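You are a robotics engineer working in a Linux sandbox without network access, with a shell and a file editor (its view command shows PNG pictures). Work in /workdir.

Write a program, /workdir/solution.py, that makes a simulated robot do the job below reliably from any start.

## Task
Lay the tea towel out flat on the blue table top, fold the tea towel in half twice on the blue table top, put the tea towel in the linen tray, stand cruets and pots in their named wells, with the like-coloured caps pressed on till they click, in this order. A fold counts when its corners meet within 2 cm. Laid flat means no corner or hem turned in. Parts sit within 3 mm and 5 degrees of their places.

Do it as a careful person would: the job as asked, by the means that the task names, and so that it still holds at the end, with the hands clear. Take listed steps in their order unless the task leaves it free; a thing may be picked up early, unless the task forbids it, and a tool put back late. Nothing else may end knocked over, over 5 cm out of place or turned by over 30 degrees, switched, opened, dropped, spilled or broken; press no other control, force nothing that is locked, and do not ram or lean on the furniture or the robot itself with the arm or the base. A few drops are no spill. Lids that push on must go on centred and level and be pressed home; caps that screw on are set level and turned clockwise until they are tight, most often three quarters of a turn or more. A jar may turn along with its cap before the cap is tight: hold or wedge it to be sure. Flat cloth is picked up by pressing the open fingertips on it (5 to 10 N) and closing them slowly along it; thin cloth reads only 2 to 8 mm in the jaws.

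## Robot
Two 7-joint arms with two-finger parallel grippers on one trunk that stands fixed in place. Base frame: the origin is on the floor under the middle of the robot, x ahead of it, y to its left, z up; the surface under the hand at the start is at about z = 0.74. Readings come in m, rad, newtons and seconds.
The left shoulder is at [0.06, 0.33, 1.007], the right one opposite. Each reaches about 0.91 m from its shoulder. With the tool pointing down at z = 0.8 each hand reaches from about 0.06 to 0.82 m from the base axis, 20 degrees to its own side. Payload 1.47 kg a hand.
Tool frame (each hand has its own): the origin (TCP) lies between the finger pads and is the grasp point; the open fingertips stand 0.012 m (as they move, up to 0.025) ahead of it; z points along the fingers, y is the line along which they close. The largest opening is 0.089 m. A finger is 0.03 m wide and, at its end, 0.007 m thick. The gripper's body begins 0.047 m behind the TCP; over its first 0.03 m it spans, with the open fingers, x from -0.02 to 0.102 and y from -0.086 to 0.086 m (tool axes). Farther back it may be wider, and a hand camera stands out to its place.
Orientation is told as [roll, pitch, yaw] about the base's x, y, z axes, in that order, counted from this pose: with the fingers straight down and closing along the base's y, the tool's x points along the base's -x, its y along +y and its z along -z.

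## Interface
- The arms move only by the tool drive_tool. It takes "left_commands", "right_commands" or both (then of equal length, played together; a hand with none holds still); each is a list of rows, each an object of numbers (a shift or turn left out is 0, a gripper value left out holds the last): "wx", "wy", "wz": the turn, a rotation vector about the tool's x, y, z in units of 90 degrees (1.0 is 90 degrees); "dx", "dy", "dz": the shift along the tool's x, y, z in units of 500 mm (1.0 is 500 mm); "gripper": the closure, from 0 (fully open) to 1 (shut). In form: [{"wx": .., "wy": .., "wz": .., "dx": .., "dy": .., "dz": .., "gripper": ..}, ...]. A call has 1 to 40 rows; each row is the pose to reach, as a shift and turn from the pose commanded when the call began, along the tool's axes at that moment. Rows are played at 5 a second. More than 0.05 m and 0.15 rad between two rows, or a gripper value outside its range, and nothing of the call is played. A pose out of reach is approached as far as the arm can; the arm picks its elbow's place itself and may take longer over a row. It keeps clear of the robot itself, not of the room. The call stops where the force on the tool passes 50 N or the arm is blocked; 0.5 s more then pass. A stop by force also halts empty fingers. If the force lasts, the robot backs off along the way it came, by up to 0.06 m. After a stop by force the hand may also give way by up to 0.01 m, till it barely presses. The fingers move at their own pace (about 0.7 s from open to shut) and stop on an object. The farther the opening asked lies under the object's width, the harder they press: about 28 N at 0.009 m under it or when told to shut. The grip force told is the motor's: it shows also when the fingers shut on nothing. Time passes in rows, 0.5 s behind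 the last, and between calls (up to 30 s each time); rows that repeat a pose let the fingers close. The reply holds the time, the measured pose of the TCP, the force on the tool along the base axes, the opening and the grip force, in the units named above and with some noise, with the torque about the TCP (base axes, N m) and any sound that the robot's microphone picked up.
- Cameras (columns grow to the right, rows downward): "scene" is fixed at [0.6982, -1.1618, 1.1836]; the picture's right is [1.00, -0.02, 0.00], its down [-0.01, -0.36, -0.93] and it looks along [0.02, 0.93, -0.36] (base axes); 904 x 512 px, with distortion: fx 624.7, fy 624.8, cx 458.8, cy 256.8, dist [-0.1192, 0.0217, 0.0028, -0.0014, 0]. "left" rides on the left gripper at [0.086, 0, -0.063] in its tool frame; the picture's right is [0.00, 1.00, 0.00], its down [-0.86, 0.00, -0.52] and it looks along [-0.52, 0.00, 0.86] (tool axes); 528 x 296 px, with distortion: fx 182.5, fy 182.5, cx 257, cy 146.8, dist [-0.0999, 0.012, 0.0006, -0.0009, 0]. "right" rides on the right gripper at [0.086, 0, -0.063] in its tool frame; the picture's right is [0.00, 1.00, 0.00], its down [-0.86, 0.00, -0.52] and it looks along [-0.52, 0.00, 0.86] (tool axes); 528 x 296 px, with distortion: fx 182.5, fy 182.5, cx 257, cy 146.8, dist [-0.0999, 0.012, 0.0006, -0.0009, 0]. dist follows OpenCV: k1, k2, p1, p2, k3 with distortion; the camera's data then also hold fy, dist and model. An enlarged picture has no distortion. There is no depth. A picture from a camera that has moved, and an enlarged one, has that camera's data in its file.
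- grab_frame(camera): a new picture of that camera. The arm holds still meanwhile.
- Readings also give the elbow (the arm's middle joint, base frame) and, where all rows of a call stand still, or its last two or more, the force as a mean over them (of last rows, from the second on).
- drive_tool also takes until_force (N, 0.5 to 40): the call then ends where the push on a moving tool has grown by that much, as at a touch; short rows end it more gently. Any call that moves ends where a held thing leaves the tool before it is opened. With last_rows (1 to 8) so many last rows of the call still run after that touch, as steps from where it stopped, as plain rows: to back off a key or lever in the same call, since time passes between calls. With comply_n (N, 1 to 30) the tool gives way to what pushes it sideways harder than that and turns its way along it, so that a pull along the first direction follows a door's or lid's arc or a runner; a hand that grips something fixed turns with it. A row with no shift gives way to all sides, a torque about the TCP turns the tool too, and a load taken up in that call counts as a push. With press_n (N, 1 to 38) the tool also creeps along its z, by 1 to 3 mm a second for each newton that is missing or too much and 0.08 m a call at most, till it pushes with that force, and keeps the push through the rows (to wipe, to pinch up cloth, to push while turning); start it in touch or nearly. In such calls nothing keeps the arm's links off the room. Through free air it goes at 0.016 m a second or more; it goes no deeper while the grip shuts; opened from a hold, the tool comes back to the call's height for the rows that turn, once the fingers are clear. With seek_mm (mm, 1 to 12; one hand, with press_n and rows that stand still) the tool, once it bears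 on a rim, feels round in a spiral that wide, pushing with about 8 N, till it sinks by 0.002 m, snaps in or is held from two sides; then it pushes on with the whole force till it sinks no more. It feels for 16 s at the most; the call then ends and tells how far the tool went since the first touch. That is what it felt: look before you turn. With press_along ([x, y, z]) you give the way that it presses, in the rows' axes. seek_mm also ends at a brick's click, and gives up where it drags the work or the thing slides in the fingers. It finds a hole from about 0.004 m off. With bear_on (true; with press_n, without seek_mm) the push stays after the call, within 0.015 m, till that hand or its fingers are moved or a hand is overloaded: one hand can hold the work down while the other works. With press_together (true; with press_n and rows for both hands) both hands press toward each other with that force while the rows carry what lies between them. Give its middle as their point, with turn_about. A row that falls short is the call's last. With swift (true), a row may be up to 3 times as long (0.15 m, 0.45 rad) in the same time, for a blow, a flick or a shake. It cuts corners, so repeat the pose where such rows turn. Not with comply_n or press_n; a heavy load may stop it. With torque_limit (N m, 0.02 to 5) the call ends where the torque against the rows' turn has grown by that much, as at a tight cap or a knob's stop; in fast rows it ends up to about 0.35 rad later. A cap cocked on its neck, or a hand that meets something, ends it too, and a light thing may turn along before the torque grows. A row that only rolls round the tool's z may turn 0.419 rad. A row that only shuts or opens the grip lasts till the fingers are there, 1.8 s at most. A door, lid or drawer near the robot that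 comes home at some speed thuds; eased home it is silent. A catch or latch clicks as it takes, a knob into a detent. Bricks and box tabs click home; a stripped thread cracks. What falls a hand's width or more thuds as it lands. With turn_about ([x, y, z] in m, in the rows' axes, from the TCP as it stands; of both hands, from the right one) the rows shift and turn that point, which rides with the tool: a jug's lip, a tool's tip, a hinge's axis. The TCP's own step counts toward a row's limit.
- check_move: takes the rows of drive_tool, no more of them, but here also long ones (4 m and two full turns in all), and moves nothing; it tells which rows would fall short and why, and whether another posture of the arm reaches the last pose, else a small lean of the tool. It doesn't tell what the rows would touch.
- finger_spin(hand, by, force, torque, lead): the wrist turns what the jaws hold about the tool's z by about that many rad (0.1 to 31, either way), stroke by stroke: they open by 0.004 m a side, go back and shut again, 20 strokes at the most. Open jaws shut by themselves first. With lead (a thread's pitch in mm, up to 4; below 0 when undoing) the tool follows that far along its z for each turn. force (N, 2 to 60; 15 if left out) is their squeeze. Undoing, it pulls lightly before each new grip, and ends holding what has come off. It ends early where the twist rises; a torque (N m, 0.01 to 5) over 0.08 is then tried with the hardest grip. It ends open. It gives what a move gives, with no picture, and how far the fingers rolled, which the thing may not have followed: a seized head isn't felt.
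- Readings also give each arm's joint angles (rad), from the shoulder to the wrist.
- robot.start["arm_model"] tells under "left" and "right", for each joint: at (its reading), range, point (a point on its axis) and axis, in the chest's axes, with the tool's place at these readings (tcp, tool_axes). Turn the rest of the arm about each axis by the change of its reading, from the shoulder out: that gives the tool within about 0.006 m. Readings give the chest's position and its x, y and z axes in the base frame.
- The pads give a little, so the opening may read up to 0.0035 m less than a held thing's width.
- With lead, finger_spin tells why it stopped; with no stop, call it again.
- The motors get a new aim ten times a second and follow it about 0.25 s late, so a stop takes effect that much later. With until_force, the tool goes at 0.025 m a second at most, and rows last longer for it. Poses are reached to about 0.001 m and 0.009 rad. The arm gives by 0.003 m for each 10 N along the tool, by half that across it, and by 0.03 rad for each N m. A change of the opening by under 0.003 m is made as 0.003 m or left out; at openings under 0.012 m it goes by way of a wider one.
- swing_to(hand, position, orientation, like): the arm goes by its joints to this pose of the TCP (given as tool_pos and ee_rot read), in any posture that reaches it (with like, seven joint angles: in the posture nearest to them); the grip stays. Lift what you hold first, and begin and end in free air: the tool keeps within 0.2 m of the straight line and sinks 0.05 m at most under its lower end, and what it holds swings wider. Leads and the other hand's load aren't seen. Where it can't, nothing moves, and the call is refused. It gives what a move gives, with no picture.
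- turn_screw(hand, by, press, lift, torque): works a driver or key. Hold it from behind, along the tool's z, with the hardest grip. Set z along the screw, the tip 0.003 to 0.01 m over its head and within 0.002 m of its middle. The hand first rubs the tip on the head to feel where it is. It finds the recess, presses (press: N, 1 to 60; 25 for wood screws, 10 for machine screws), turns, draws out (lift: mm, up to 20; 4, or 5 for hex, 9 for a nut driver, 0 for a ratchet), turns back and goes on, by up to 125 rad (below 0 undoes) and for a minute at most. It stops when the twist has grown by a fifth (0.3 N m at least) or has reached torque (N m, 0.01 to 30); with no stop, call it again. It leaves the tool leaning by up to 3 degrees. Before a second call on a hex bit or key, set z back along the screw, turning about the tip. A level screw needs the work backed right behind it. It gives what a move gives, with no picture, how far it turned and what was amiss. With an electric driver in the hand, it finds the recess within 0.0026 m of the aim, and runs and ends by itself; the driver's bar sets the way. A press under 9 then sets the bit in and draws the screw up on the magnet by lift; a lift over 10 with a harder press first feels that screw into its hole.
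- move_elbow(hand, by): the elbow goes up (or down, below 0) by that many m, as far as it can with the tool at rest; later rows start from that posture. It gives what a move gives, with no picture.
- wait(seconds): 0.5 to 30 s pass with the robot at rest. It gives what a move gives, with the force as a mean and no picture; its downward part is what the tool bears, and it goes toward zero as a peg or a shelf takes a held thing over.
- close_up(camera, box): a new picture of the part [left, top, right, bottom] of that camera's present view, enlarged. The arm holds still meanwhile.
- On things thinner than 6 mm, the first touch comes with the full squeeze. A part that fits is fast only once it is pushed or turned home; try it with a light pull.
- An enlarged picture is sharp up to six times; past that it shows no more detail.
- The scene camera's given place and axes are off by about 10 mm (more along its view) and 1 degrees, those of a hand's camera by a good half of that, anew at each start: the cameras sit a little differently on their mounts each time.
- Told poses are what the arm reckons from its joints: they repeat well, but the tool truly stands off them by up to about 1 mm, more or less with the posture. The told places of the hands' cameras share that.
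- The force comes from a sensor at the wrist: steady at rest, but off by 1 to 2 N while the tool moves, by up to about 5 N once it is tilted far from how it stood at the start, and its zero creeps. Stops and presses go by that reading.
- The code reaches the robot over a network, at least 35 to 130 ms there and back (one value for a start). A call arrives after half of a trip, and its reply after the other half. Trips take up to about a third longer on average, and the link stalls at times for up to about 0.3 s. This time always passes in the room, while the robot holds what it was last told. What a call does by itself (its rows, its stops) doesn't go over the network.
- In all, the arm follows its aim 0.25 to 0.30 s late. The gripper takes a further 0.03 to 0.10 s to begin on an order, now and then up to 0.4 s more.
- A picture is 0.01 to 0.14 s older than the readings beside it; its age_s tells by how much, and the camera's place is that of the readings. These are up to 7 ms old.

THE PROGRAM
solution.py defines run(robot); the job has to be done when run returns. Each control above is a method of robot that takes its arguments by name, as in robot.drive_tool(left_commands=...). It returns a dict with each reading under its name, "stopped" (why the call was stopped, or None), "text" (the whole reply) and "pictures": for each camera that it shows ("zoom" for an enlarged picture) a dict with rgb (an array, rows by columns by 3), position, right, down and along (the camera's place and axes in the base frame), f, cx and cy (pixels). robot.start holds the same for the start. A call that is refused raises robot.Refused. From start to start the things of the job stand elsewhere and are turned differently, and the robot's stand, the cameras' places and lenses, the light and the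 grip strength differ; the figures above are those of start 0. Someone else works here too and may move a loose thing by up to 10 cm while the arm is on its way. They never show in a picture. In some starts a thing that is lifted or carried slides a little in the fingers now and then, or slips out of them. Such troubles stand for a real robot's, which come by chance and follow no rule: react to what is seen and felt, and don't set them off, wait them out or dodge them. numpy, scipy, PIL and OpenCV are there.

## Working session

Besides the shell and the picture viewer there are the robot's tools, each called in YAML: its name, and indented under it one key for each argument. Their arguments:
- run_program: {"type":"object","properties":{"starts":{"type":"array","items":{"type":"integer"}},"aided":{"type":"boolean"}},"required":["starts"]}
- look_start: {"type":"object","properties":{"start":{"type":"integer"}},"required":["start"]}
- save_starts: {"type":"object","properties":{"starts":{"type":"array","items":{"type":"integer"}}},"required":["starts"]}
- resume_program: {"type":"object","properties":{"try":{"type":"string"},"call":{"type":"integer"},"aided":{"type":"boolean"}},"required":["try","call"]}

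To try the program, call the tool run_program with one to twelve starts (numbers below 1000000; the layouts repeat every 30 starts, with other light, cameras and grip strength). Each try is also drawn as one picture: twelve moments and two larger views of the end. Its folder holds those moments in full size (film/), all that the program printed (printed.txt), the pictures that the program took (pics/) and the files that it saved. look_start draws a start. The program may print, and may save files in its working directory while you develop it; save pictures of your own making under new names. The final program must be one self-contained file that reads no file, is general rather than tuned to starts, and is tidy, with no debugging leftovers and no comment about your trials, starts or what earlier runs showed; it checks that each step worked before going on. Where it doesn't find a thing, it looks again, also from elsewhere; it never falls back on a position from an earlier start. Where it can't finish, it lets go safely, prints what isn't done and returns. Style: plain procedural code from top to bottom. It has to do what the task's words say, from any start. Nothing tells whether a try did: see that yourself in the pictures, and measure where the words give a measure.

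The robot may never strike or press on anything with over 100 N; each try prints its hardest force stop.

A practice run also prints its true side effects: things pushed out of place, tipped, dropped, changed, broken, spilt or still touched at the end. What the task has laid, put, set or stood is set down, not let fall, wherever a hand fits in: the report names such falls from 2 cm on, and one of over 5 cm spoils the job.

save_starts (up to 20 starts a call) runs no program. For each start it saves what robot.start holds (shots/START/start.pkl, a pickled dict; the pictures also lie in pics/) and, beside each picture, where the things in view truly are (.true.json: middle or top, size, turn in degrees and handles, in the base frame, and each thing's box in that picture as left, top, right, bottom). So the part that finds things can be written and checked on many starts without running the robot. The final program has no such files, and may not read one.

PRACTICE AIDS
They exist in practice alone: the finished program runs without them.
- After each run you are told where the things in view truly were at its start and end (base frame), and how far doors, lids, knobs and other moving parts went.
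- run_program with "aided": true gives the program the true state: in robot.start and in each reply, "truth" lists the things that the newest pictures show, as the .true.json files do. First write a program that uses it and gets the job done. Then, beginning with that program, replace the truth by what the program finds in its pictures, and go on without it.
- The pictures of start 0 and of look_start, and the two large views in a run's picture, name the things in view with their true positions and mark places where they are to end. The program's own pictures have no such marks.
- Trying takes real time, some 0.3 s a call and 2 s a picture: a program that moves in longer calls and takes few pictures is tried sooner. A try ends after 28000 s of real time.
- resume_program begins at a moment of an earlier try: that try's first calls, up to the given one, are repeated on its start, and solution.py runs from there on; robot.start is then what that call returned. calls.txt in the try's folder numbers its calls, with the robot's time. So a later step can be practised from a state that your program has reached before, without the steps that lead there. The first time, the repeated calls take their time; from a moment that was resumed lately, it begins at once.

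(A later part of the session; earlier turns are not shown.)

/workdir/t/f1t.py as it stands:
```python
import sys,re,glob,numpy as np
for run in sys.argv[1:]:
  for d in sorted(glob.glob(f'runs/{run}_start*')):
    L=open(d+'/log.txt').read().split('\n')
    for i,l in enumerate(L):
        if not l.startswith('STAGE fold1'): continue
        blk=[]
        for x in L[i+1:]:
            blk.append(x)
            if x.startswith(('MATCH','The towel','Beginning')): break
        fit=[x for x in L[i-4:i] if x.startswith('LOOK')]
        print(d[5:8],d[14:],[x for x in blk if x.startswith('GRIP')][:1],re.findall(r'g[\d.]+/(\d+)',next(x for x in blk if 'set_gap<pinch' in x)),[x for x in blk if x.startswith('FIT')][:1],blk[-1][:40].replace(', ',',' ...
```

run_program:
  starts: [74,75,77,86,87,88,95,102,108,110,111,112]
  aided: true

```text
start 74: the program ran to its end; ended at 513 s after 252 calls; force stops 0; side effects: none; picture: runs/070_start74/film.png
truly, at the start (base frame, m): tea towel middle [0.496, 0.125, 0.758], its own corners [[0.633, 0.071, 0.743], [0.566, 0.152, 0.741], [0.355, 0.06, 0.741], [0.44, 0.146, 0.767]], 23% lying open; blue table top top [0.68, 0.1, 0.74], turned 90.0 degrees; linen tray top [0.657, 0.488, 0.745], turned -178.0 degrees; wooden cruet stand middle [0.667, -0.278, 0.752], turned -86.0 degrees; oil cruet middle [0.455, -0.315, 0.791], turned -127.0 degrees; vinegar cruet middle [0.732, -0.023, 0.791], turned 17.0 degrees; salt pot middle [0.52, -0.219, 0.77], turned -129.0 degrees; pepper pot middle [0.562, -0.091, 0.77], turned -162.0 degrees; green cruet cap middle [0.544, -0.336, 0.75], turned -81.0 degrees; purple cruet cap middle [0.463, -0.173, 0.75], turned 14.0 degrees
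truly, at the end (base frame, m): tea towel middle [0.657, 0.502, 0.748], its own corners [[0.779, 0.567, 0.748], [0.774, 0.573, 0.748], [0.773, 0.565, 0.751], [0.779, 0.571, 0.746]], 26% lying open; blue table top top [0.68, 0.1, 0.74], turned 90.0 degrees; linen tray top [0.657, 0.488, 0.745], turned -178.0 degrees; wooden cruet stand middle [0.667, -0.278, 0.752], turned -86.0 degrees; oil cruet middle [0.455, -0.315, 0.791], turned -127.0 degrees; vinegar cruet middle [0.768, -0.409, 0.791], turned -13.0 degrees; salt pot middle [0.52, -0.219, 0.77], turned -129.0 degrees; pepper pot middle [0.387, -0.238, 0.77], turned -177.0 degrees; green cruet cap middle [0.544, -0.336, 0.75], turned -81.0 degrees; purple cruet cap middle [0.463, -0.173, 0.75], turned 14.0 degrees; red thumb nut middle [0.47, -0.54, 0.748], turned 90.0 degrees; silver trough middle [0.45, -0.603, 0.748], turned -90.0 degrees; silver trough middle [0.45, -0.669, 0.748], turned -90.0 degrees; red thumb nut middle [0.56, -0.54, 0.748], turned 90.0 degrees; silver trough middle [0.45, -0.735, 0.748], turned -90.0 degrees

start 75: the program ran to its end; ended at 722 s after 352 calls; force stops 0; side effects: none; picture: runs/070_start75/film.png
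truly, at the start (base frame, m): tea towel middle [0.495, -0.044, 0.761], its own corners [[0.617, -0.013, 0.742], [0.529, 0.01, 0.741], [0.382, -0.165, 0.742], [0.424, -0.115, 0.751]], 19% lying open; blue table top top [0.68, -0.05, 0.74], turned 90.0 degrees; linen tray top [0.565, 0.278, 0.745], turned -155.0 degrees; wooden cruet stand middle [0.693, -0.486, 0.752], turned -59.0 degrees; oil cruet middle [0.403, -0.569, 0.791], turned -19.0 degrees; vinegar cruet middle [0.482, -0.41, 0.791], turned -45.0 degrees; salt pot middle [0.525, -0.312, 0.77], turned -107.0 degrees; pepper pot middle [0.37, -0.253, 0.77], turned 48.0 degrees; green cruet cap middle [0.537, -0.216, 0.75], turned -70.0 degrees; purple cruet cap middle [0.382, -0.476, 0.75], turned -70.0 degrees; linen tray middle [0.565, 0.278, 0.765], turned -155.0 degrees; red thumb nut middle [0.47, -0.69, 0.748], turned 90.0 degrees
truly, at the end (base frame, m): tea towel middle [0.556, 0.29, 0.75], its own corners [[0.636, 0.406, 0.746], [0.644, 0.382, 0.753], [0.639, 0.4, 0.753], [0.643, 0.394, 0.752]], 26% lying open; blue table top top [0.68, -0.05, 0.74], turned 90.0 degrees; linen tray top [0.565, 0.278, 0.745], turned -155.0 degrees; wooden cruet stand middle [0.693, -0.486, 0.752], turned -59.0 degrees; oil cruet middle [0.403, -0.569, 0.791], turned -19.0 degrees; vinegar cruet middle [0.486, -0.462, 0.791], turned -46.0 degrees; salt pot middle [0.548, -0.392, 0.77], turned -106.0 degrees; pepper pot middle [0.427, -0.392, 0.77], turned 18.0 degrees; green cruet cap middle [0.626, -0.362, 0.75], turned -85.0 degrees; purple cruet cap middle [0.382, -0.476, 0.75], turned -70.0 degrees; linen tray middle [0.565, 0.278, 0.765], turned -155.0 degrees; red thumb nut middle [0.47, -0.69, 0.748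], turned 90.0 degrees; silver trough middle [0.45, -0.753, 0.748], turned -90.0 degrees; red thumb nut middle [0.56, -0.69, 0.748], turned 90.0 degrees

start 77: the program ran to its end; ended at 568 s after 265 calls; force stops 0; side effects: none; picture: runs/070_start77/film.png
truly, at the start (base frame, m): tea towel middle [0.548, -0.056, 0.76], its own corners [[0.67, -0.038, 0.741], [0.579, -0.011, 0.741], [0.434, -0.143, 0.761], [0.506, -0.021, 0.784]], 21% lying open; blue table top top [0.73, -0.05, 0.74], turned 90.0 degrees; linen tray top [0.632, 0.266, 0.745], turned -178.0 degrees; wooden cruet stand middle [0.85, -0.378, 0.752], turned -165.0 degrees; oil cruet middle [0.67, -0.311, 0.791], turned 57.0 degrees; vinegar cruet middle [0.588, -0.254, 0.791], turned -55.0 degrees; salt pot middle [0.545, -0.418, 0.77], turned -154.0 degrees; pepper pot middle [0.472, -0.359, 0.77], turned -89.0 degrees; green cruet cap middle [0.654, -0.535, 0.75], turned 45.0 degrees; purple cruet cap middle [0.449, -0.203, 0.75], turned -96.0 degrees
truly, at the end (base frame, m): tea towel middle [0.631, 0.278, 0.749], its own corners [[0.748, 0.351, 0.746], [0.746, 0.339, 0.753], [0.747, 0.354, 0.75], [0.751, 0.347, 0.749]], 26% lying open; blue table top top [0.73, -0.05, 0.74], turned 90.0 degrees; linen tray top [0.632, 0.266, 0.745], turned -178.0 degrees; wooden cruet stand middle [0.85, -0.378, 0.752], turned -165.0 degrees; oil cruet middle [0.669, -0.398, 0.791], turned 56.0 degrees; vinegar cruet middle [0.448, -0.457, 0.791], turned -85.0 degrees; salt pot middle [0.545, -0.418, 0.77], turned -154.0 degrees; pepper pot middle [0.472, -0.359, 0.77], turned -89.0 degrees; green cruet cap middle [0.654, -0.535, 0.75], turned 45.0 degrees; purple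 cruet cap middle [0.558, -0.298, 0.75], turned -111.0 degrees; linen tray middle [0.632, 0.266, 0.765], turned -178.0 degrees; red thumb nut middle [0.52, -0.69, 0.748], turned 90.0 degrees

start 86: the program ran to its end; ended at 548 s after 266 calls; force stops 0; side effects: none; picture: runs/070_start86/film.png
truly, at the start (base frame, m): tea towel middle [0.519, -0.026, 0.761], its own corners [[0.641, 0.004, 0.741], [0.551, 0.04, 0.741], [0.452, -0.136, 0.747], [0.424, -0.086, 0.771]], 22% lying open; blue table top top [0.63, 0.05, 0.74], turned 90.0 degrees; linen tray top [0.535, 0.305, 0.745], turned 165.0 degrees; wooden cruet stand middle [0.534, -0.344, 0.752], turned -2.0 degrees; oil cruet middle [0.499, -0.14, 0.791], turned 92.0 degrees; vinegar cruet middle [0.421, -0.274, 0.791], turned 26.0 degrees; salt pot middle [0.378, -0.358, 0.77], turned 165.0 degrees; pepper pot middle [0.375, -0.207, 0.77], turned 173.0 degrees; green cruet cap middle [0.337, -0.454, 0.75], turned 142.0 degrees; purple cruet cap middle [0.321, -0.371, 0.75], turned -49.0 degrees; linen tray middle [0.535, 0.305, 0.765], turned 165.0 degrees
truly, at the end (base frame, m): tea towel middle [0.536, 0.319, 0.748], its own corners [[0.669, 0.35, 0.746], [0.664, 0.347, 0.753], [0.666, 0.357, 0.753], [0.67, 0.347, 0.749]], 27% lying open; blue table top top [0.63, 0.05, 0.74], turned 90.0 degrees; linen tray top [0.535, 0.305, 0.745], turned 165.0 degrees; wooden cruet stand middle [0.534, -0.344, 0.752], turned -2.0 degrees; oil cruet middle [0.694, -0.378, 0.791], turned 62.0 degrees; vinegar cruet middle [0.424, -0.46, 0.791], turned -3.0 degrees; salt pot middle [0.378, -0.358, 0.77], turned 165.0 degrees; pepper pot middle [0.763, -0.309, 0.77], turned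 157.0 degrees; green cruet cap middle [0.337, -0.454, 0.75], turned 142.0 degrees; purple cruet cap middle [0.321, -0.371, 0.75], turned -49.0 degrees; red thumb nut middle [0.42, -0.59, 0.748], turned 90.0 degrees; linen tray middle [0.535, 0.305, 0.765], turned 165.0 degrees; silver trough middle [0.4, -0.653, 0.748], turned -90.0 degrees; red thumb nut middle [0.51, -0.59, 0.748], turned 90.0 degrees; silver trough middle [0.4, -0.719, 0.748], turned -90.0 degrees

start 87: the program ran to its end; ended at 511 s after 247 calls; force stops 0; side effects: none; picture: runs/070_start87/film.png
truly, at the start (base frame, m): tea towel middle [0.609, -0.082, 0.76], its own corners [[0.722, -0.102, 0.741], [0.666, -0.044, 0.741], [0.466, -0.146, 0.741], [0.567, -0.072, 0.764]], 19% lying open; linen tray top [0.64, 0.243, 0.745], turned 178.0 degrees; wooden cruet stand middle [0.793, -0.418, 0.752], turned 49.0 degrees; oil cruet middle [0.44, -0.237, 0.791], turned -4.0 degrees; vinegar cruet middle [0.623, -0.374, 0.791], turned 75.0 degrees; salt pot middle [0.583, -0.448, 0.77], turned -157.0 degrees; pepper pot middle [0.545, -0.547, 0.77], turned 84.0 degrees; green cruet cap middle [0.599, -0.277, 0.75], turned 14.0 degrees; purple cruet cap middle [0.543, -0.331, 0.75], turned 99.0 degrees; linen tray middle [0.64, 0.243, 0.765], turned 178.0 degrees
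truly, at the end (base frame, m): tea towel middle [0.637, 0.252, 0.749], its own corners [[0.76, 0.317, 0.746], [0.758, 0.307, 0.751], [0.758, 0.307, 0.75], [0.759, 0.314, 0.748]], 26% lying open; blue table top top [0.73, -0.05, 0.74], turned 90.0 degrees; linen tray top [0.64, 0.243, 0.745], turned 178.0 degrees; wooden cruet stand middle [0.793, -0.418, 0.752], turned 49.0 degrees; oil cruet middle [0.443, -0.421, 0.791], turned -34.0 degrees; vinegar cruet middle [0.663, -0.511, 0.791], turned 60.0 degrees; salt pot middle [0.583, -0.448, 0.77], turned -157.0 degrees; pepper pot middle [0.545, -0.547, 0.77], turned 84.0 degrees; green cruet cap middle [0.641, -0.32, 0.75], turned 14.0 degrees; purple cruet cap middle [0.543, -0.331, 0.75], turned 99.0 degrees; linen tray middle [0.64, 0.243, 0.765], turned 178.0 degrees; red thumb nut middle [0.52, -0.69, 0.748], turned 90.0 degrees

start 88: the program ran to its end; ended at 545 s after 268 calls; force stops 0; side effects: none; picture: runs/070_start88/film.png
truly, at the start (base frame, m): tea towel middle [0.453, -0.033, 0.761], its own corners [[0.578, -0.064, 0.741], [0.508, -0.005, 0.741], [0.299, -0.095, 0.753], [0.427, 0.027, 0.758]], 21% lying open; blue table top top [0.63, 0.0, 0.74], turned 90.0 degrees; linen tray top [0.53, 0.306, 0.745], turned 178.0 degrees; wooden cruet stand middle [0.71, -0.312, 0.752], turned -157.0 degrees; oil cruet middle [0.453, -0.492, 0.791], turned -61.0 degrees; vinegar cruet middle [0.409, -0.227, 0.791], turned -92.0 degrees; salt pot middle [0.506, -0.299, 0.77], turned 107.0 degrees; pepper pot middle [0.444, -0.414, 0.77], turned -141.0 degrees; green cruet cap middle [0.359, -0.333, 0.75], turned 171.0 degrees; purple cruet cap middle [0.577, -0.125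, 0.75], turned -175.0 degrees; red thumb nut middle [0.42, -0.64, 0.748], turned 90.0 degrees; silver trough middle [0.4, -0.703, 0.748], turned -90.0 degrees; silver trough middle [0.4, -0.769, 0.748], turned -90.0 degrees; silver trough middle [0.4, -0.835, 0.748], turned -90.0 degrees; red thumb nut middle [0.51, -0.64, 0.748], turned 90.0 degrees; linen tray middle [0.53, 0.306, 0.765], turned 178.0 degrees
truly, at the end (base frame, m): tea towel middle [0.44, -0.031, 0.742], its own corners [[0.324, 0.129, 0.741], [0.329, -0.185, 0.741], [0.338, -0.198, 0.741], [0.319, 0.112, 0.743]], 51% lying open; blue table top top [0.63, 0.0, 0.74], turned 90.0 degrees; linen tray top [0.53, 0.306, 0.745], turned 178.0 degrees; wooden cruet stand middle [0.71, -0.312, 0.752], turned -157.0 degrees; oil cruet middle [0.453, -0.492, 0.791], turned -61.0 degrees; vinegar cruet middle [0.558, -0.387, 0.791], turned -102.0 degrees; salt pot middle [0.506, -0.299, 0.77], turned 107.0 degrees; pepper pot middle [0.444, -0.414, 0.77], turned -141.0 degrees; green cruet cap middle [0.359, -0.333, 0.75], turned 171.0 degrees; purple cruet cap middle [0.417, -0.246, 0.75], turned -176.0 degrees; linen tray middle [0.53, 0.306, 0.765], turned 178.0 degrees; red thumb nut middle [0.42, -0.64, 0.748], turned 90.0 degrees; red thumb nut middle [0.51, -0.64, 0.748], turned 90.0 degrees; silver trough middle [0.4, -0.703, 0.748], turned -90.0 degrees

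start 95: the program ran to its end; ended at 839 s after 428 calls; force stops 1, the hardest at 50 N; side effects: none; picture: runs/070_start95/film.png
truly, at the start (base frame, m): tea towel middle [0.383, -0.003, 0.76], its own corners [[0.509, 0.019, 0.742], [0.419, 0.047, 0.741], [0.277, -0.126, 0.745], [0.336, -0.026, 0.758]], 20% lying open; blue table top top [0.58, 0.05, 0.74], turned 90.0 degrees; linen tray top [0.564, 0.334, 0.745], turned -156.0 degrees; wooden cruet stand middle [0.679, -0.36, 0.752], turned 118.0 degrees; oil cruet middle [0.326, -0.401, 0.791], turned 71.0 degrees; vinegar cruet middle [0.297, -0.152, 0.791], turned 153.0 degrees; salt pot middle [0.468, -0.351, 0.77], turned -114.0 degrees; pepper pot middle [0.517, -0.095, 0.77], turned -41.0 degrees; green cruet cap middle [0.491, -0.227, 0.75], turned 52.0 degrees; purple cruet cap middle [0.343, -0.222, 0.75], turned 53.0 degrees; linen tray middle [0.564, 0.334, 0.765], turned -156.0 degrees
truly, at the end (base frame, m): tea towel middle [0.577, -0.056, 0.757], its own corners [[0.568, -0.062, 0.742], [0.687, -0.043, 0.763], [0.702, -0.033, 0.751], [0.697, -0.037, 0.748]], 18% lying open; blue table top top [0.58, 0.05, 0.74], turned 90.0 degrees; linen tray top [0.564, 0.334, 0.745], turned -156.0 degrees; wooden cruet stand middle [0.679, -0.36, 0.752], turned 118.0 degrees; oil cruet middle [0.326, -0.401, 0.791], turned 71.0 degrees; vinegar cruet middle [0.416, -0.448, 0.791], turned 108.0 degrees; salt pot middle [0.468, -0.351, 0.77], turned -114.0 degrees; pepper pot middle [0.38, -0.309, 0.77], turned -72.0 degrees; green cruet cap middle [0.525, -0.269, 0.75], turned 38.0 degrees; purple cruet cap middle [0.444, -0.269, 0.75], turned 7.0 degrees; red thumb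 nut middle [0.37, -0.59, 0.748], turned 90.0 degrees; red thumb nut middle [0.46, -0.59, 0.748], turned 90.0 degrees; linen tray middle [0.564, 0.334, 0.765], turned -156.0 degrees; silver trough middle [0.35, -0.653, 0.748], turned -90.0 degrees; silver trough middle [0.35, -0.719, 0.748], turned -90.0 degrees; silver trough middle [0.53, -0.653, 0.748], turned -90.0 degrees

start 102: the program ran to its end; ended at 557 s after 282 calls; force stops 0; side effects: none; picture: runs/070_start102/film.png
truly, at the start (base frame, m): tea towel middle [0.556, -0.059, 0.759], its own corners [[0.676, -0.079, 0.741], [0.598, -0.031, 0.741], [0.411, -0.124, 0.741], [0.451, -0.113, 0.741]], 19% lying open; blue table top top [0.68, -0.05, 0.74], turned 90.0 degrees; linen tray top [0.624, 0.226, 0.745], turned -155.0 degrees; wooden cruet stand middle [0.82, -0.466, 0.752], turned -88.0 degrees; oil cruet middle [0.548, -0.543, 0.791], turned 26.0 degrees; vinegar cruet middle [0.568, -0.239, 0.791], turned 173.0 degrees; salt pot middle [0.417, -0.557, 0.77], turned -13.0 degrees; pepper pot middle [0.376, -0.345, 0.77], turned -36.0 degrees; green cruet cap middle [0.637, -0.319, 0.75], turned 86.0 degrees; purple cruet cap middle [0.435, -0.345, 0.75], turned 64.0 degrees; linen tray middle [0.624, 0.226, 0.765], turned -155.0 degrees; red thumb nut middle [0.47, -0.69, 0.748], turned 90.0 degrees; red thumb nut middle [0.56, -0.69, 0.748], turned 90.0 degrees
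truly, at the end (base frame, m): tea towel middle [0.618, 0.237, 0.749], its own corners [[0.697, 0.35, 0.746], [0.699, 0.342, 0.751], [0.699, 0.343, 0.749], [0.698, 0.349, 0.748]], 26% lying open; blue table top top [0.68, -0.05, 0.74], turned 90.0 degrees; linen tray top [0.624, 0.226, 0.745], turned -155.0 degrees; wooden cruet stand middle [0.82, -0.466, 0.752], turned -88.0 degrees; oil cruet middle [0.548, -0.543, 0.791], turned 26.0 degrees; vinegar cruet middle [0.645, -0.497, 0.791], turned 143.0 degrees; salt pot middle [0.417, -0.557, 0.77], turned -13.0 degrees; pepper pot middle [0.374, -0.407, 0.77], turned -54.0 degrees; green cruet cap middle [0.634, -0.398, 0.75], turned 56.0 degrees; purple cruet cap middle [0.483, -0.398, 0.75], turned 49.0 degrees; red thumb nut middle [0.47, -0.69, 0.748], turned 90.0 degrees; linen tray middle [0.624, 0.226, 0.765], turned -155.0 degrees; silver trough middle [0.45, -0.753, 0.748], turned -90.0 degrees; red thumb nut middle [0.56, -0.69, 0.748], turned 90.0 degrees

start 108: the program ran to its end; ended at 548 s after 284 calls; force stops 0; side effects: none; picture: runs/070_start108/film.png
truly, at the start (base frame, m): tea towel middle [0.498, -0.032, 0.761], its own corners [[0.629, 0.0, 0.741], [0.53, 0.008, 0.741], [0.385, -0.137, 0.741], [0.459, 0.01, 0.77]], 21% lying open; blue table top top [0.63, -0.05, 0.74], turned 90.0 degrees; linen tray top [0.475, 0.238, 0.745], turned -177.0 degrees; wooden cruet stand middle [0.65, -0.475, 0.752], turned 109.0 degrees; oil cruet middle [0.384, -0.455, 0.791], turned -163.0 degrees; vinegar cruet middle [0.516, -0.239, 0.791], turned 43.0 degrees; salt pot middle [0.337, -0.562, 0.77], turned 152.0 degrees; pepper pot middle [0.408, -0.354, 0.77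], turned -80.0 degrees; green cruet cap middle [0.345, -0.201, 0.75], turned -87.0 degrees; purple cruet cap middle [0.432, -0.216, 0.75], turned 47.0 degrees; linen tray middle [0.475, 0.238, 0.765], turned -177.0 degrees; red thumb nut middle [0.51, -0.69, 0.748], turned 90.0 degrees; red thumb nut middle [0.42, -0.69, 0.748], turned 90.0 degrees
truly, at the end (base frame, m): tea towel middle [0.477, 0.256, 0.748], its own corners [[0.601, 0.32, 0.748], [0.586, 0.311, 0.749], [0.592, 0.316, 0.765], [0.6, 0.32, 0.746]], 26% lying open; blue table top top [0.63, -0.05, 0.74], turned 90.0 degrees; linen tray top [0.475, 0.238, 0.745], turned -177.0 degrees; wooden cruet stand middle [0.65, -0.475, 0.752], turned 109.0 degrees; oil cruet middle [0.384, -0.455, 0.791], turned -163.0 degrees; vinegar cruet middle [0.487, -0.462, 0.761], turned -6.0 degrees; salt pot middle [0.337, -0.562, 0.77], turned 152.0 degrees; pepper pot middle [0.443, -0.377, 0.77], turned -80.0 degrees; green cruet cap middle [0.362, -0.357, 0.75], turned -131.0 degrees; purple cruet cap middle [0.542, -0.348, 0.75], turned 32.0 degrees; linen tray middle [0.475, 0.238, 0.765], turned -177.0 degrees; red thumb nut middle [0.42, -0.69, 0.748], turned 90.0 degrees; red thumb nut middle [0.51, -0.69, 0.748], turned 90.0 degrees; silver trough middle [0.4, -0.753, 0.748], turned -90.0 degrees

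start 110: the program ran to its end; ended at 568 s after 280 calls; force stops 0; side effects: none; picture: runs/070_start110/film.png
truly, at the start (base frame, m): tea towel middle [0.481, -0.008, 0.76], its own corners [[0.604, -0.033, 0.741], [0.529, 0.022, 0.741], [0.341, -0.067, 0.768], [0.437, 0.007, 0.774]], 20% lying open; blue table top top [0.58, 0.05, 0.74], turned 90.0 degrees; linen tray top [0.544, 0.336, 0.745], turned 165.0 degrees; wooden cruet stand middle [0.664, -0.324, 0.752], turned -177.0 degrees; oil cruet middle [0.476, -0.439, 0.791], turned -9.0 degrees; vinegar cruet middle [0.396, -0.304, 0.791], turned 22.0 degrees; salt pot middle [0.378, -0.374, 0.77], turned 32.0 degrees; pepper pot middle [0.426, -0.191, 0.77], turned 157.0 degrees; green cruet cap middle [0.271, -0.314, 0.75], turned -163.0 degrees; purple cruet cap middle [0.419, -0.124, 0.75], turned 74.0 degrees; linen tray middle [0.544, 0.336, 0.765], turned 165.0 degrees
truly, at the end (base frame, m): tea towel middle [0.546, 0.35, 0.748], its own corners [[0.68, 0.383, 0.746], [0.676, 0.375, 0.753], [0.678, 0.388, 0.75], [0.68, 0.38, 0.75]], 26% lying open; blue table top top [0.58, 0.05, 0.74], turned 90.0 degrees; linen tray top [0.544, 0.336, 0.745], turned 165.0 degrees; wooden cruet stand middle [0.664, -0.324, 0.752], turned -177.0 degrees; oil cruet middle [0.476, -0.439, 0.791], turned -9.0 degrees; vinegar cruet middle [0.473, -0.349, 0.791], turned 22.0 degrees; salt pot middle [0.378, -0.374, 0.77], turned 32.0 degrees; pepper pot middle [0.402, -0.279, 0.77], turned 158.0 degrees; green cruet cap middle [0.271, -0.314, 0.75], turned -163.0 degrees; purple cruet cap middle [0.502, -0.25, 0.75], turned 74.0 degrees; red thumb nut middle [0.37, -0.59, 0.748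], turned 90.0 degrees; red thumb nut middle [0.46, -0.59, 0.748], turned 90.0 degrees; linen tray middle [0.544, 0.336, 0.765], turned 165.0 degrees; silver trough middle [0.35, -0.653, 0.748], turned -90.0 degrees; silver trough middle [0.35, -0.719, 0.748], turned -90.0 degrees; silver trough middle [0.53, -0.653, 0.748], turned -90.0 degrees

start 111: the program ran to its end; ended at 524 s after 249 calls; force stops 0; side effects: none; picture: runs/070_start111/film.png
truly, at the start (base frame, m): tea towel middle [0.455, 0.072, 0.759], its own corners [[0.586, 0.038, 0.743], [0.511, 0.107, 0.741], [0.305, 0.014, 0.744], [0.415, 0.072, 0.763]], 21% lying open; blue table top top [0.63, 0.1, 0.74], turned 90.0 degrees; linen tray top [0.6, 0.485, 0.745], turned -179.0 degrees; wooden cruet stand middle [0.702, -0.251, 0.752], turned -154.0 degrees; oil cruet middle [0.546, -0.331, 0.791], turned -75.0 degrees; vinegar cruet middle [0.489, -0.047, 0.791], turned -66.0 degrees; salt pot middle [0.426, -0.166, 0.77], turned -129.0 degrees; pepper pot middle [0.395, -0.406, 0.77], turned 90.0 degrees; green cruet cap middle [0.41, -0.078, 0.75], turned 101.0 degrees; purple cruet cap middle [0.418, -0.288, 0.75], turned 23.0 degrees; linen tray middle [0.6, 0.485, 0.765], turned -179.0 degrees; red thumb nut middle [0.42, -0.54, 0.748], turned 90.0 degrees
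truly, at the end (base frame, m): tea towel middle [0.597, 0.494, 0.749], its own corners [[0.715, 0.564, 0.746], [0.717, 0.555, 0.751], [0.717, 0.556, 0.749], [0.718, 0.562, 0.747]], 26% lying open; blue table top top [0.63, 0.1, 0.74], turned 90.0 degrees; linen tray top [0.6, 0.485, 0.745], turned -179.0 degrees; wooden cruet stand middle [0.702, -0.251, 0.752], turned -154.0 degrees; oil cruet middle [0.546, -0.331, 0.791], turned -75.0 degrees; vinegar cruet middle [0.504, -0.237, 0.791], turned -81.0 degrees; salt pot middle [0.426, -0.166, 0.77], turned -129.0 degrees; pepper pot middle [0.395, -0.406, 0.77], turned 90.0 degrees; green cruet cap middle [0.324, -0.148, 0.75], turned 86.0 degrees; purple cruet cap middle [0.418, -0.288, 0.75], turned 23.0 degrees; red thumb nut middle [0.42, -0.54, 0.748], turned 90.0 degrees; silver trough middle [0.4, -0.603, 0.748], turned -90.0 degrees; red thumb nut middle [0.51, -0.54, 0.748], turned 90.0 degrees; silver trough middle [0.4, -0.669, 0.748], turned -90.0 degrees; silver trough middle [0.4, -0.735, 0.748], turned -90.0 degrees; silver trough middle [0.58, -0.603, 0.748], turned -90.0 degrees

start 112: the program ran to its end; ended at 714 s after 359 calls; force stops 0; side effects: none; picture: runs/070_start112/film.png
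truly, at the start (base frame, m): tea towel middle [0.563, 0.129, 0.761], its own corners [[0.696, 0.099, 0.741], [0.614, 0.171, 0.741], [0.474, 0.062, 0.745], [0.511, 0.127, 0.761]], 20% lying open; blue table top top [0.68, 0.1, 0.74], turned 90.0 degrees; linen tray top [0.659, 0.414, 0.745], turned 164.0 degrees; wooden cruet stand middle [0.708, -0.262, 0.752], turned -57.0 degrees; oil cruet middle [0.495, -0.323, 0.791], turned 3.0 degrees; vinegar cruet middle [0.404, -0.207, 0.791], turned 127.0 degrees; salt pot middle [0.633, -0.089, 0.77], turned -23.0 degrees; pepper pot middle [0.479, -0.076, 0.77], turned -29.0 degrees; green cruet cap middle [0.509, -0.403, 0.75], turned -27.0 degrees; purple cruet cap middle [0.432, -0.396, 0.75], turned -70.0 degrees; linen tray middle [0.659, 0.414, 0.765], turned 164.0 degrees
truly, at the end (base frame, m): tea towel middle [0.481, 0.046, 0.742], its own corners [[0.386, 0.216, 0.741], [0.367, -0.1, 0.741], [0.37, -0.122, 0.745], [0.352, 0.185, 0.741]], 53% lying open; blue table top top [0.68, 0.1, 0.74], turned 90.0 degrees; wooden cruet stand middle [0.708, -0.262, 0.752], turned -57.0 degrees; oil cruet middle [0.495, -0.323, 0.791], turned 3.0 degrees; vinegar cruet middle [0.404, -0.27, 0.791], turned 127.0 degrees; salt pot middle [0.535, -0.2, 0.77], turned -38.0 degrees; pepper pot middle [0.445, -0.2, 0.77], turned -44.0 degrees; green cruet cap middle [0.509, -0.403, 0.75], turned -27.0 degrees; purple cruet cap middle [0.432, -0.396, 0.75], turned -70.0 degrees; red thumb nut middle [0.47, -0.54, 0.748], turned 90.0 degrees; silver trough middle [0.45, -0.603, 0.748], turned -90.0 degrees; silver trough middle [0.45, -0.669, 0.748], turned -90.0 degrees; red thumb nut middle [0.56, -0.54, 0.748], turned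 90.0 degrees; silver trough middle [0.45, -0.735, 0.748], turned -90.0 degrees
```

```bash
cd /workdir && python3 t/f2t.py 070; python3 t/f1t.py 070; for r in runs/070_start*; do echo "== $r"; grep -E "^(The towel is not|Stopped|Not done|The job|SPLIT|FORCED)" $r/log.txt | cut -c1-150; tail -1 $r/log.txt; done
```

```text
070 102 fr0.33 F28 | pre o-i   -4   2 -5 | gz 32 30 | land o  -24   6 34 i  -23   2 32 | aft o   -2   2  5 i   -5   0  4 b    4  -1  2 | 3D 7 end 9
070 108 fr0.28 F26 | pre o-i  -11  -9-16 | gz 30 20 | land o  -24  12 33 i  -24  20 22 | aft o    4   7 12 i   -6  16  4 b    1   0  2 | 3D 17 end 21
070 110 fr0.23 F29 | pre o-i    1   1 -4 | gz 31 37 | land o  -26   6 34 i  -24   6 39 | aft o   -6   2  8 i    8   2  4 b   -1  -1  4 | 3D 13 end 13
070 111 fr0.28 F28 | pre o-i   -5   2  0 | gz 34 32 | land o  -25   6 36 i  -25   3 34 | aft o   -5  -1  5 i   -5  -2  3 b    2  -2  2 | 3D 6 end 10
070 112 fr0.33 F25 | pre o-i    4   3 -1 | gz 29 36 | land o  -26   2 32 i  -26  -3 37 | aft o   -4   0 10 i    8  -4  4 b   -3   0  2 | 3D 14 
070 74 fr0.34 F28 | pre o-i    2   1 -5 | gz 30 33 | land o  -26  10 33 i  -25   8 36 | aft o   -5   4  6 i    9   6  2 b   -2  -1  1 | 3D 14 end 9
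070 75 fr0.34 F28 | pre o-i   10   3 -1 | gz 21 35 | land o  -28   4 24 i  -28   3 39 | aft o  -12   1  8 i    6   0  7 b  -11  -2  4 | 3D 18 end 26
070 77 fr0.38 F26 | pre o-i    2   1 -3 | gz 31 39 | land o  -24   8 34 i  -24   8 42 | aft o   -4   6  7 i    8   4  4 b   -3  -3  3 | 3D 11 end 15
070 86 fr0.28 F28 | pre o-i   -3   3 -2 | gz 32 33 | land o  -26  10 35 i  -26   7 35 | aft o   -8   4  6 i   10   5  4 b   -1  -2  2 | 3D 17 end 11
070 87 fr0.38 F28 | pre o-i   -5   1 -2 | gz 32 30 | land o  -26   6 35 i  -25   4 32 | aft o   -7   0  6 i   -6   0  5 b    2   1  1 | 3D 9 end 11
070 95 fr0.23 F28 | pre o-i  -10   0  1 | gz 41 27 | land o  -30   4 44 i  -31   2 30 | aft o    1  -2  9 i  -17  -2 12 b   10  11  2 | 3D 25 
070 102 ['GRIP [0.0024, 0.0024]'] ['24', '19'] ['FIT [236. 314.] [240. 240. 314. 318.] [5. 3. 6. 0.] [-6.  3.]'] MATCH [[0,3],[2,5]] max 320
070 108 ['GRIP [0.0028, 0.0028]'] ['10', '3'] ['FIT [236. 315.] [240. 237. 312. 321.] [6. 7. 4. 3.] [-5.  3.]'] MATCH [[0,-1],[8,-10]] max 317
070 110 ['GRIP [0.0024, 0.0024]'] ['9', '14'] ['FIT [236. 315.] [239. 240. 314. 320.] [4. 5. 6. 3.] [-5.  3.]'] MATCH [[1,-1],[1,1]] max 319
070 111 ['GRIP [0.0025, 0.0025]'] ['11', '12'] ['FIT [236. 313.] [240. 239. 313. 318.] [4. 6. 4. 2.] [-4.  2.]'] MATCH [[1,4],[2,5]] max 319
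070 112 ['GRIP [0.0023, 0.0023]'] ['25', '11'] ['FIT [237. 317.] [241. 240. 317. 322.] [5. 7. 0. 1.] [-6.  3.]'] MATCH [[-3,4],[0,5]] max 321
070 112 ['GRIP [0.0023, 0.0023]'] ['24', '13'] ['FIT [243. 325.] [257. 241. 315. 336.] [13.  5.  3.  5.] [-13.  12.]'] MATCH [[34,31],[-3,22]] max 338
070 74 ['GRIP [0.0023, 0.0023]'] ['28', '14'] ['FIT [237. 314.] [240. 240. 312. 318.] [2. 7. 2. 4.] [-5.  4.]'] MATCH [[-2,2],[-1,2]] max 319
070 75 ['GRIP [0.0029, 0.0024]'] ['10', '12'] ['FIT [233. 313.] [234. 235. 309. 320.] [6. 9. 6. 7.] [-7.  2.]'] MATCH [[1,-14],[2,-10]] max 326
070 77 ['GRIP [0.0026, 0.0026]'] ['12', '11'] ['FIT [237. 314.] [238. 239. 314. 319.] [4. 3. 2. 2.] [-4.  2.]'] MATCH [[4,-3],[1,-1]] max 320
070 86 ['GRIP [0.0024, 0.0024]'] ['28', '12'] ['FIT [235. 316.] [240. 239. 316. 319.] [5. 5. 2. 1.] [-5.  3.]'] MATCH [[1,-1],[3,2]] max 318
070 87 ['GRIP [0.0024, 0.0024]'] ['28', '24'] ['FIT [236. 315.] [240. 241. 316. 320.] [3. 5. 5. 0.] [-6.  4.]'] MATCH [[-1,1],[0,6]] max 319
070 88 ['GRIP [0.0024, 0.0024]'] ['19', '19'] ['FIT [239. 324.] [239. 250. 320. 340.] [ 5. 14.  4.  1.] [-13.  14.]'] MATCH [[-32,23],[6,22]] max 337
070 88 ['GRIP [0.0024, 0.0024]'] ['26', '21'] ['FIT [236. 317.] [241. 236. 315. 325.] [ 9. 10.  7.  3.] [-7.  5.]'] MATCH [[5,17],[-9,13]] max 327
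070 95 ['GRIP [0.0025, 0.0025]'] ['28', '28'] ['FIT [237. 317.] [240. 236. 314. 324.] [ 3.  7. 10.  0.] [-8.  4.]'] MATCH [[11,-9],[0,-10]] max 326
== runs/070_start102
Not done: oil cruet, vinegar cruet, salt pot, pepper pot, green cap, purple cap.
MATCH [[-1, 1], [0, -1]] max 8
== runs/070_start108
Not done: oil cruet, vinegar cruet, salt pot, pepper pot, green cap, purple cap.
MATCH [[1, 0], [-6, -5]] max 17
== runs/070_start110
Not done: oil cruet, vinegar cruet, salt pot, pepper pot, green cap, purple cap.
MATCH [[0, 3], [-2, -13]] max 13
== runs/070_start111
Not done: oil cruet, vinegar cruet, salt pot, pepper pot, green cap, purple cap.
MATCH [[-3, 2], [0, -1]] max 9
== runs/070_start112
The towel is not done: the corners of the second fold do not meet.
The towel is not done: the corners of the first fold do not meet.
Stopped: late.
Not done: tea towel, oil cruet, vinegar cruet, salt pot, pepper pot, green cap, purple cap.
MATCH [[34, 31], [-3, 22]] max 338
== runs/070_start74
Not done: oil cruet, vinegar cruet, salt pot, pepper pot, green cap, purple cap.
MATCH [[0, -4], [1, 8]] max 8
== runs/070_start75
The towel is not done: stopped in row 16 (right hand): the held thing left the tool; the commanded pose is now the measured one.
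Not done: oil cruet, vinegar cruet, salt pot, pepper pot, green cap, purple cap.
MATCH [[-7, 12], [5, -18]] max 25
== runs/070_start77
Not done: oil cruet, vinegar cruet, salt pot, pepper pot, green cap, purple cap.
MATCH [[-3, 4], [-1, -15]] max 15
== runs/070_start86
Not done: oil cruet, vinegar cruet, salt pot, pepper pot, green cap, purple cap.
MATCH [[-1, 3], [-2, -10]] max 11
== runs/070_start87
Not done: oil cruet, vinegar cruet, salt pot, pepper pot, green cap, purple cap.
MATCH [[1, 3], [0, 0]] max 10
== runs/070_start88
The towel is not done: the corners of the first fold do not meet.
The towel is not done: the corners of the first fold do not meet.
Stopped: late.
Not done: tea towel, oil cruet, vinegar cruet, salt pot, pepper pot, green cap, purple cap.
MATCH [[5, 17], [-9, 13]] max 327
== runs/070_start95
The towel is not done: no corner of the towel lies free.
The towel is not done: stopped in row 19 (left hand): the force on the tool passed its limit at 50 N (the readings are from after the stop); the comma
Stopped: late.
Not done: tea towel, oil cruet, vinegar cruet, salt pot, pepper pot, green cap, purple cap.
MATCH [[-129, -25], [-15, -10]] max 137
```

```bash
cd /workdir && grep -n -m1 "^STATE" runs/070_start108/log.txt | cut -c1-20; awk '/^STATE/{exit} {print}' runs/070_start108/log.txt | tail -75 | cut -c1-220
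```

```text
85:STATE {'mount': {
34 rise<swing t35/94 R[433,-226,963] F[0,0,0] g88.8/0
35 swing<rest t38/99 R[370,-520,1120] F[0,0,0] g88.8/0
36 fly<calibrate t42/104 L[358,-236,939] F[0,0,0] g88.8/0
40 fly<calibrate t46/113 L[335,-179,1074] F[-1,0,0] g88.8/0
44 fly<calibrate t49/121 L[405,-140,933] F[0,-1,0] g88.8/0
48 rise<swing t51/129 L[405,-140,965] F[0,-1,0] g88.8/0
49 swing<rest t54/133 L[421,299,1120] F[0,0,0] g88.8/0
CAL 24 [1, 1, 0, 1, 0, 0, 2, 0, 1, 0, 0, 1, 0, 1, 1, 1, 1, 0, 0, 0, 0, 1, 0, 0] [-0.  0. -2. -4.  8. -7.  3.  1.  6. -7.  4. -4.]
50 fly<locate_tray t57/138 L[394,222,1103] F[-1,0,0] g88.8/0
52 swing<rest t59/147 L[421,300,1120] F[0,0,0] g88.8/0
53 fly<see_towel t62/150 R[453,-156,1102] F[0,0,0] g88.8/0
55 fly<examine t64/156 R[458,-250,924] F[0,0,0] g88.8/0
EXAM vinegar cruet (array([ 0.514, -0.241]), array([0., 0., 1.])) 0.9981594721476237 (np.float32(-0.03), np.float32(-0.5), np.float32(0.78), 0.29) [-1.9 -1.7]
PLAN vinegar cruet 0 10.0 15 10.0 -15
57 fly<fetch t68/165 R[514,-240,895] F[0,0,0] g58.0/0
SEEN vinegar cruet [ 0.2 -0.7]
59 grasp<fetch t69/169 R[516,-240,877] F[0,0,0] g58.0/0
60 grasp<fetch t73/173 R[517,-240,814] F[0,0,0] g58.0/0
61 grasp<fetch t74/174 R[516,-239,815] F[0,0,0] g45.9/0
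62 set_gap<grasp t75/177 R[516,-239,815] F[0,0,1] g41.7/23
63 bring<fetch t76/179 R[516,-239,850] F[0,-1,-1] g41.7/24
64 bring<fetch t79/183 R[484,-455,851] F[0,0,0] g31.9/0 STOP stopped in row 9 (right hand): the held thing left the tool; the commanded pose is now the
Trying again: stopped in row 9 (right hand): the held thing left the tool; the commanded pose is now the measured one.
TRUTH retry woo[650,-475,752]/0 oil[384,-455,791]/0 vin[490,-436,792]/37 sal[337,-562,770]/0 pep[408,-354,770]/0 gre[345,-201,750]/0 pur[432,-216,750]/0
66 set_gap<take_back t80/187 R[484,-455,851] F[0,0,0] g58.0/0
67 rise<swing t81/191 R[484,-455,965] F[0,0,0] g58.0/0
68 swing<rest t83/193 R[370,-519,1120] F[0,0,0] g58.0/0
69 fly<examine t87/198 R[455,-253,922] F[0,0,0] g88.8/0
EXAM vinegar cruet None 1.0 (np.float32(-0.03), np.float32(-0.5), np.float32(0.78), 0.29) None
72 fly<examine t89/205 R[432,-411,924] F[0,0,0] g88.8/0
EXAM vinegar cruet (array([ 0.489, -0.462]), array([-0.116, -0.993,  0.   ])) 0.9030911763509114 (np.float32(2.1), np.float32(1.68), np.float32(0.94), 0.05) [ 1.6 -0. ]
74 fly<examine t92/211 R[374,-352,933] F[0,0,0] g88.8/0
EXAM pepper pot (array([ 0.41 , -0.353]), array([0., 0., 1.])) 0.891629155476888 (np.float32(0.42), np.float32(0.39), np.float32(0.85), 0.09) [1.9 0.6]
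PLAN pepper pot 0 10.0 0 10.0 0
76 fly<fetch t94/219 R[410,-353,875] F[0,0,0] g52.1/0
SEEN pepper pot [-0.1 -0.5]
78 grasp<fetch t96/223 R[408,-354,836] F[0,0,0] g52.1/0
79 grasp<fetch t98/227 R[408,-355,796] F[0,0,0] g52.1/0
80 grasp<fetch t99/228 R[408,-355,796] F[0,0,0] g40.0/0
81 set_gap<grasp t100/230 R[408,-355,796] F[0,0,0] g35.3/22
82 bring<fetch t102/235 R[408,-354,831] F[0,0,-1] g35.3/22
83 bring<fetch t103/238 R[442,-379,830] F[0,0,-1] g35.3/22
84 lower_till_touch<move_on_table t108/247 R[443,-377,796] F[0,0,0] g35.3/22 STOP stopped in row 19 (right hand): the force on the tool changed by as much as was asked; the
85 release<move_on_table t109/250 R[443,-377,797] F[0,0,0] g45.6/0
86 release<move_on_table t110/253 R[443,-377,841] F[0,0,0] g45.6/0
87 rise<fly t112/255 R[443,-378,900] F[0,0,0] g45.6/0
88 fly<examine t114/258 R[379,-232,926] F[0,0,0] g88.5/0
EXAM purple cap (array([ 0.433, -0.216]), array([0., 0., 1.])) 1.0 (np.float32(0.82), np.float32(0.82), np.float32(0.99), 0.04) [1. 0.]
PLAN purple cap 0 10.0 15 10.0 0
90 fly<fetch t117/266 R[433,-216,849] F[0,0,0] g43.1/0
SEEN purple cap [ 1.  -0.5]
92 grasp<fetch t118/269 R[433,-216,795] F[0,0,0] g43.1/0
93 grasp<fetch t120/272 R[433,-217,769] F[0,0,0] g43.1/0
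94 grasp<fetch t122/275 R[433,-216,769] F[0,0,0] g31.1/0
95 set_gap<grasp t122/276 R[433,-216,769] F[0,0,0] g26.9/23
96 bring<fetch t124/280 R[433,-217,805] F[0,0,0] g26.9/23
97 bring<fetch t127/286 R[543,-347,802] F[0,0,0] g26.9/23
98 lower_till_touch<move_on_table t131/296 R[543,-348,769] F[0,0,1] g26.9/23 STOP stopped in row 19 (right hand): the force on the tool changed by as much as was asked; the
99 release<move_on_table t133/298 R[543,-348,770] F[0,0,0] g37.2/0
100 release<move_on_table t134/300 R[543,-348,801] F[0,0,0] g37.2/0
101 rise<fly t135/303 R[543,-348,900] F[0,0,0] g37.2/0
102 fly<examine t137/306 R[328,-209,937] F[0,0,0] g88.8/0
EXAM green cap (array([ 0.346, -0.2  ]), array([0., 0., 1.])) 1.0 (np.float32(0.9), np.float32(0.9), np.float32(0.95), 0.02) [1.4 0.5]
PLAN green cap 5 10.0 30 10.0 -15
104 fly<fetch t140/312 R[345,-200,851] F[0,0,0] g42.8/0
SEEN green cap [ 1.5 -0.2]
106 grasp<fetch t141/316 R[344,-202,796] F[0,0,0] g42.8/0
107 grasp<fetch t143/320 R[346,-202,770] F[0,0,0] g42.8/0
108 grasp<fetch t144/321 R[346,-202,771] F[0,0,0] g30.8/0
109 set_gap<grasp t145/323 R[346,-202,771] F[0,0,0] g26.9/24
110 bring<fetch t147/327 R[345,-201,806] F[0,-1,0] g26.9/24
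111 bring<fetch t149/333 R[361,-358,804] F[0,0,0] g26.9/24
112 lower_till_touch<move_on_table t153/343 R[362,-357,771] F[0,0,0] g26.9/24 STOP stopped in row 18 (right hand): the force on the tool changed by as much as was asked; the
113 release<move_on_table t155/345 R[362,-357,772] F[0,0,0] g37.2/0
114 release<move_on_table t156/347 R[362,-358,803] F[0,0,0] g37.2/0
```

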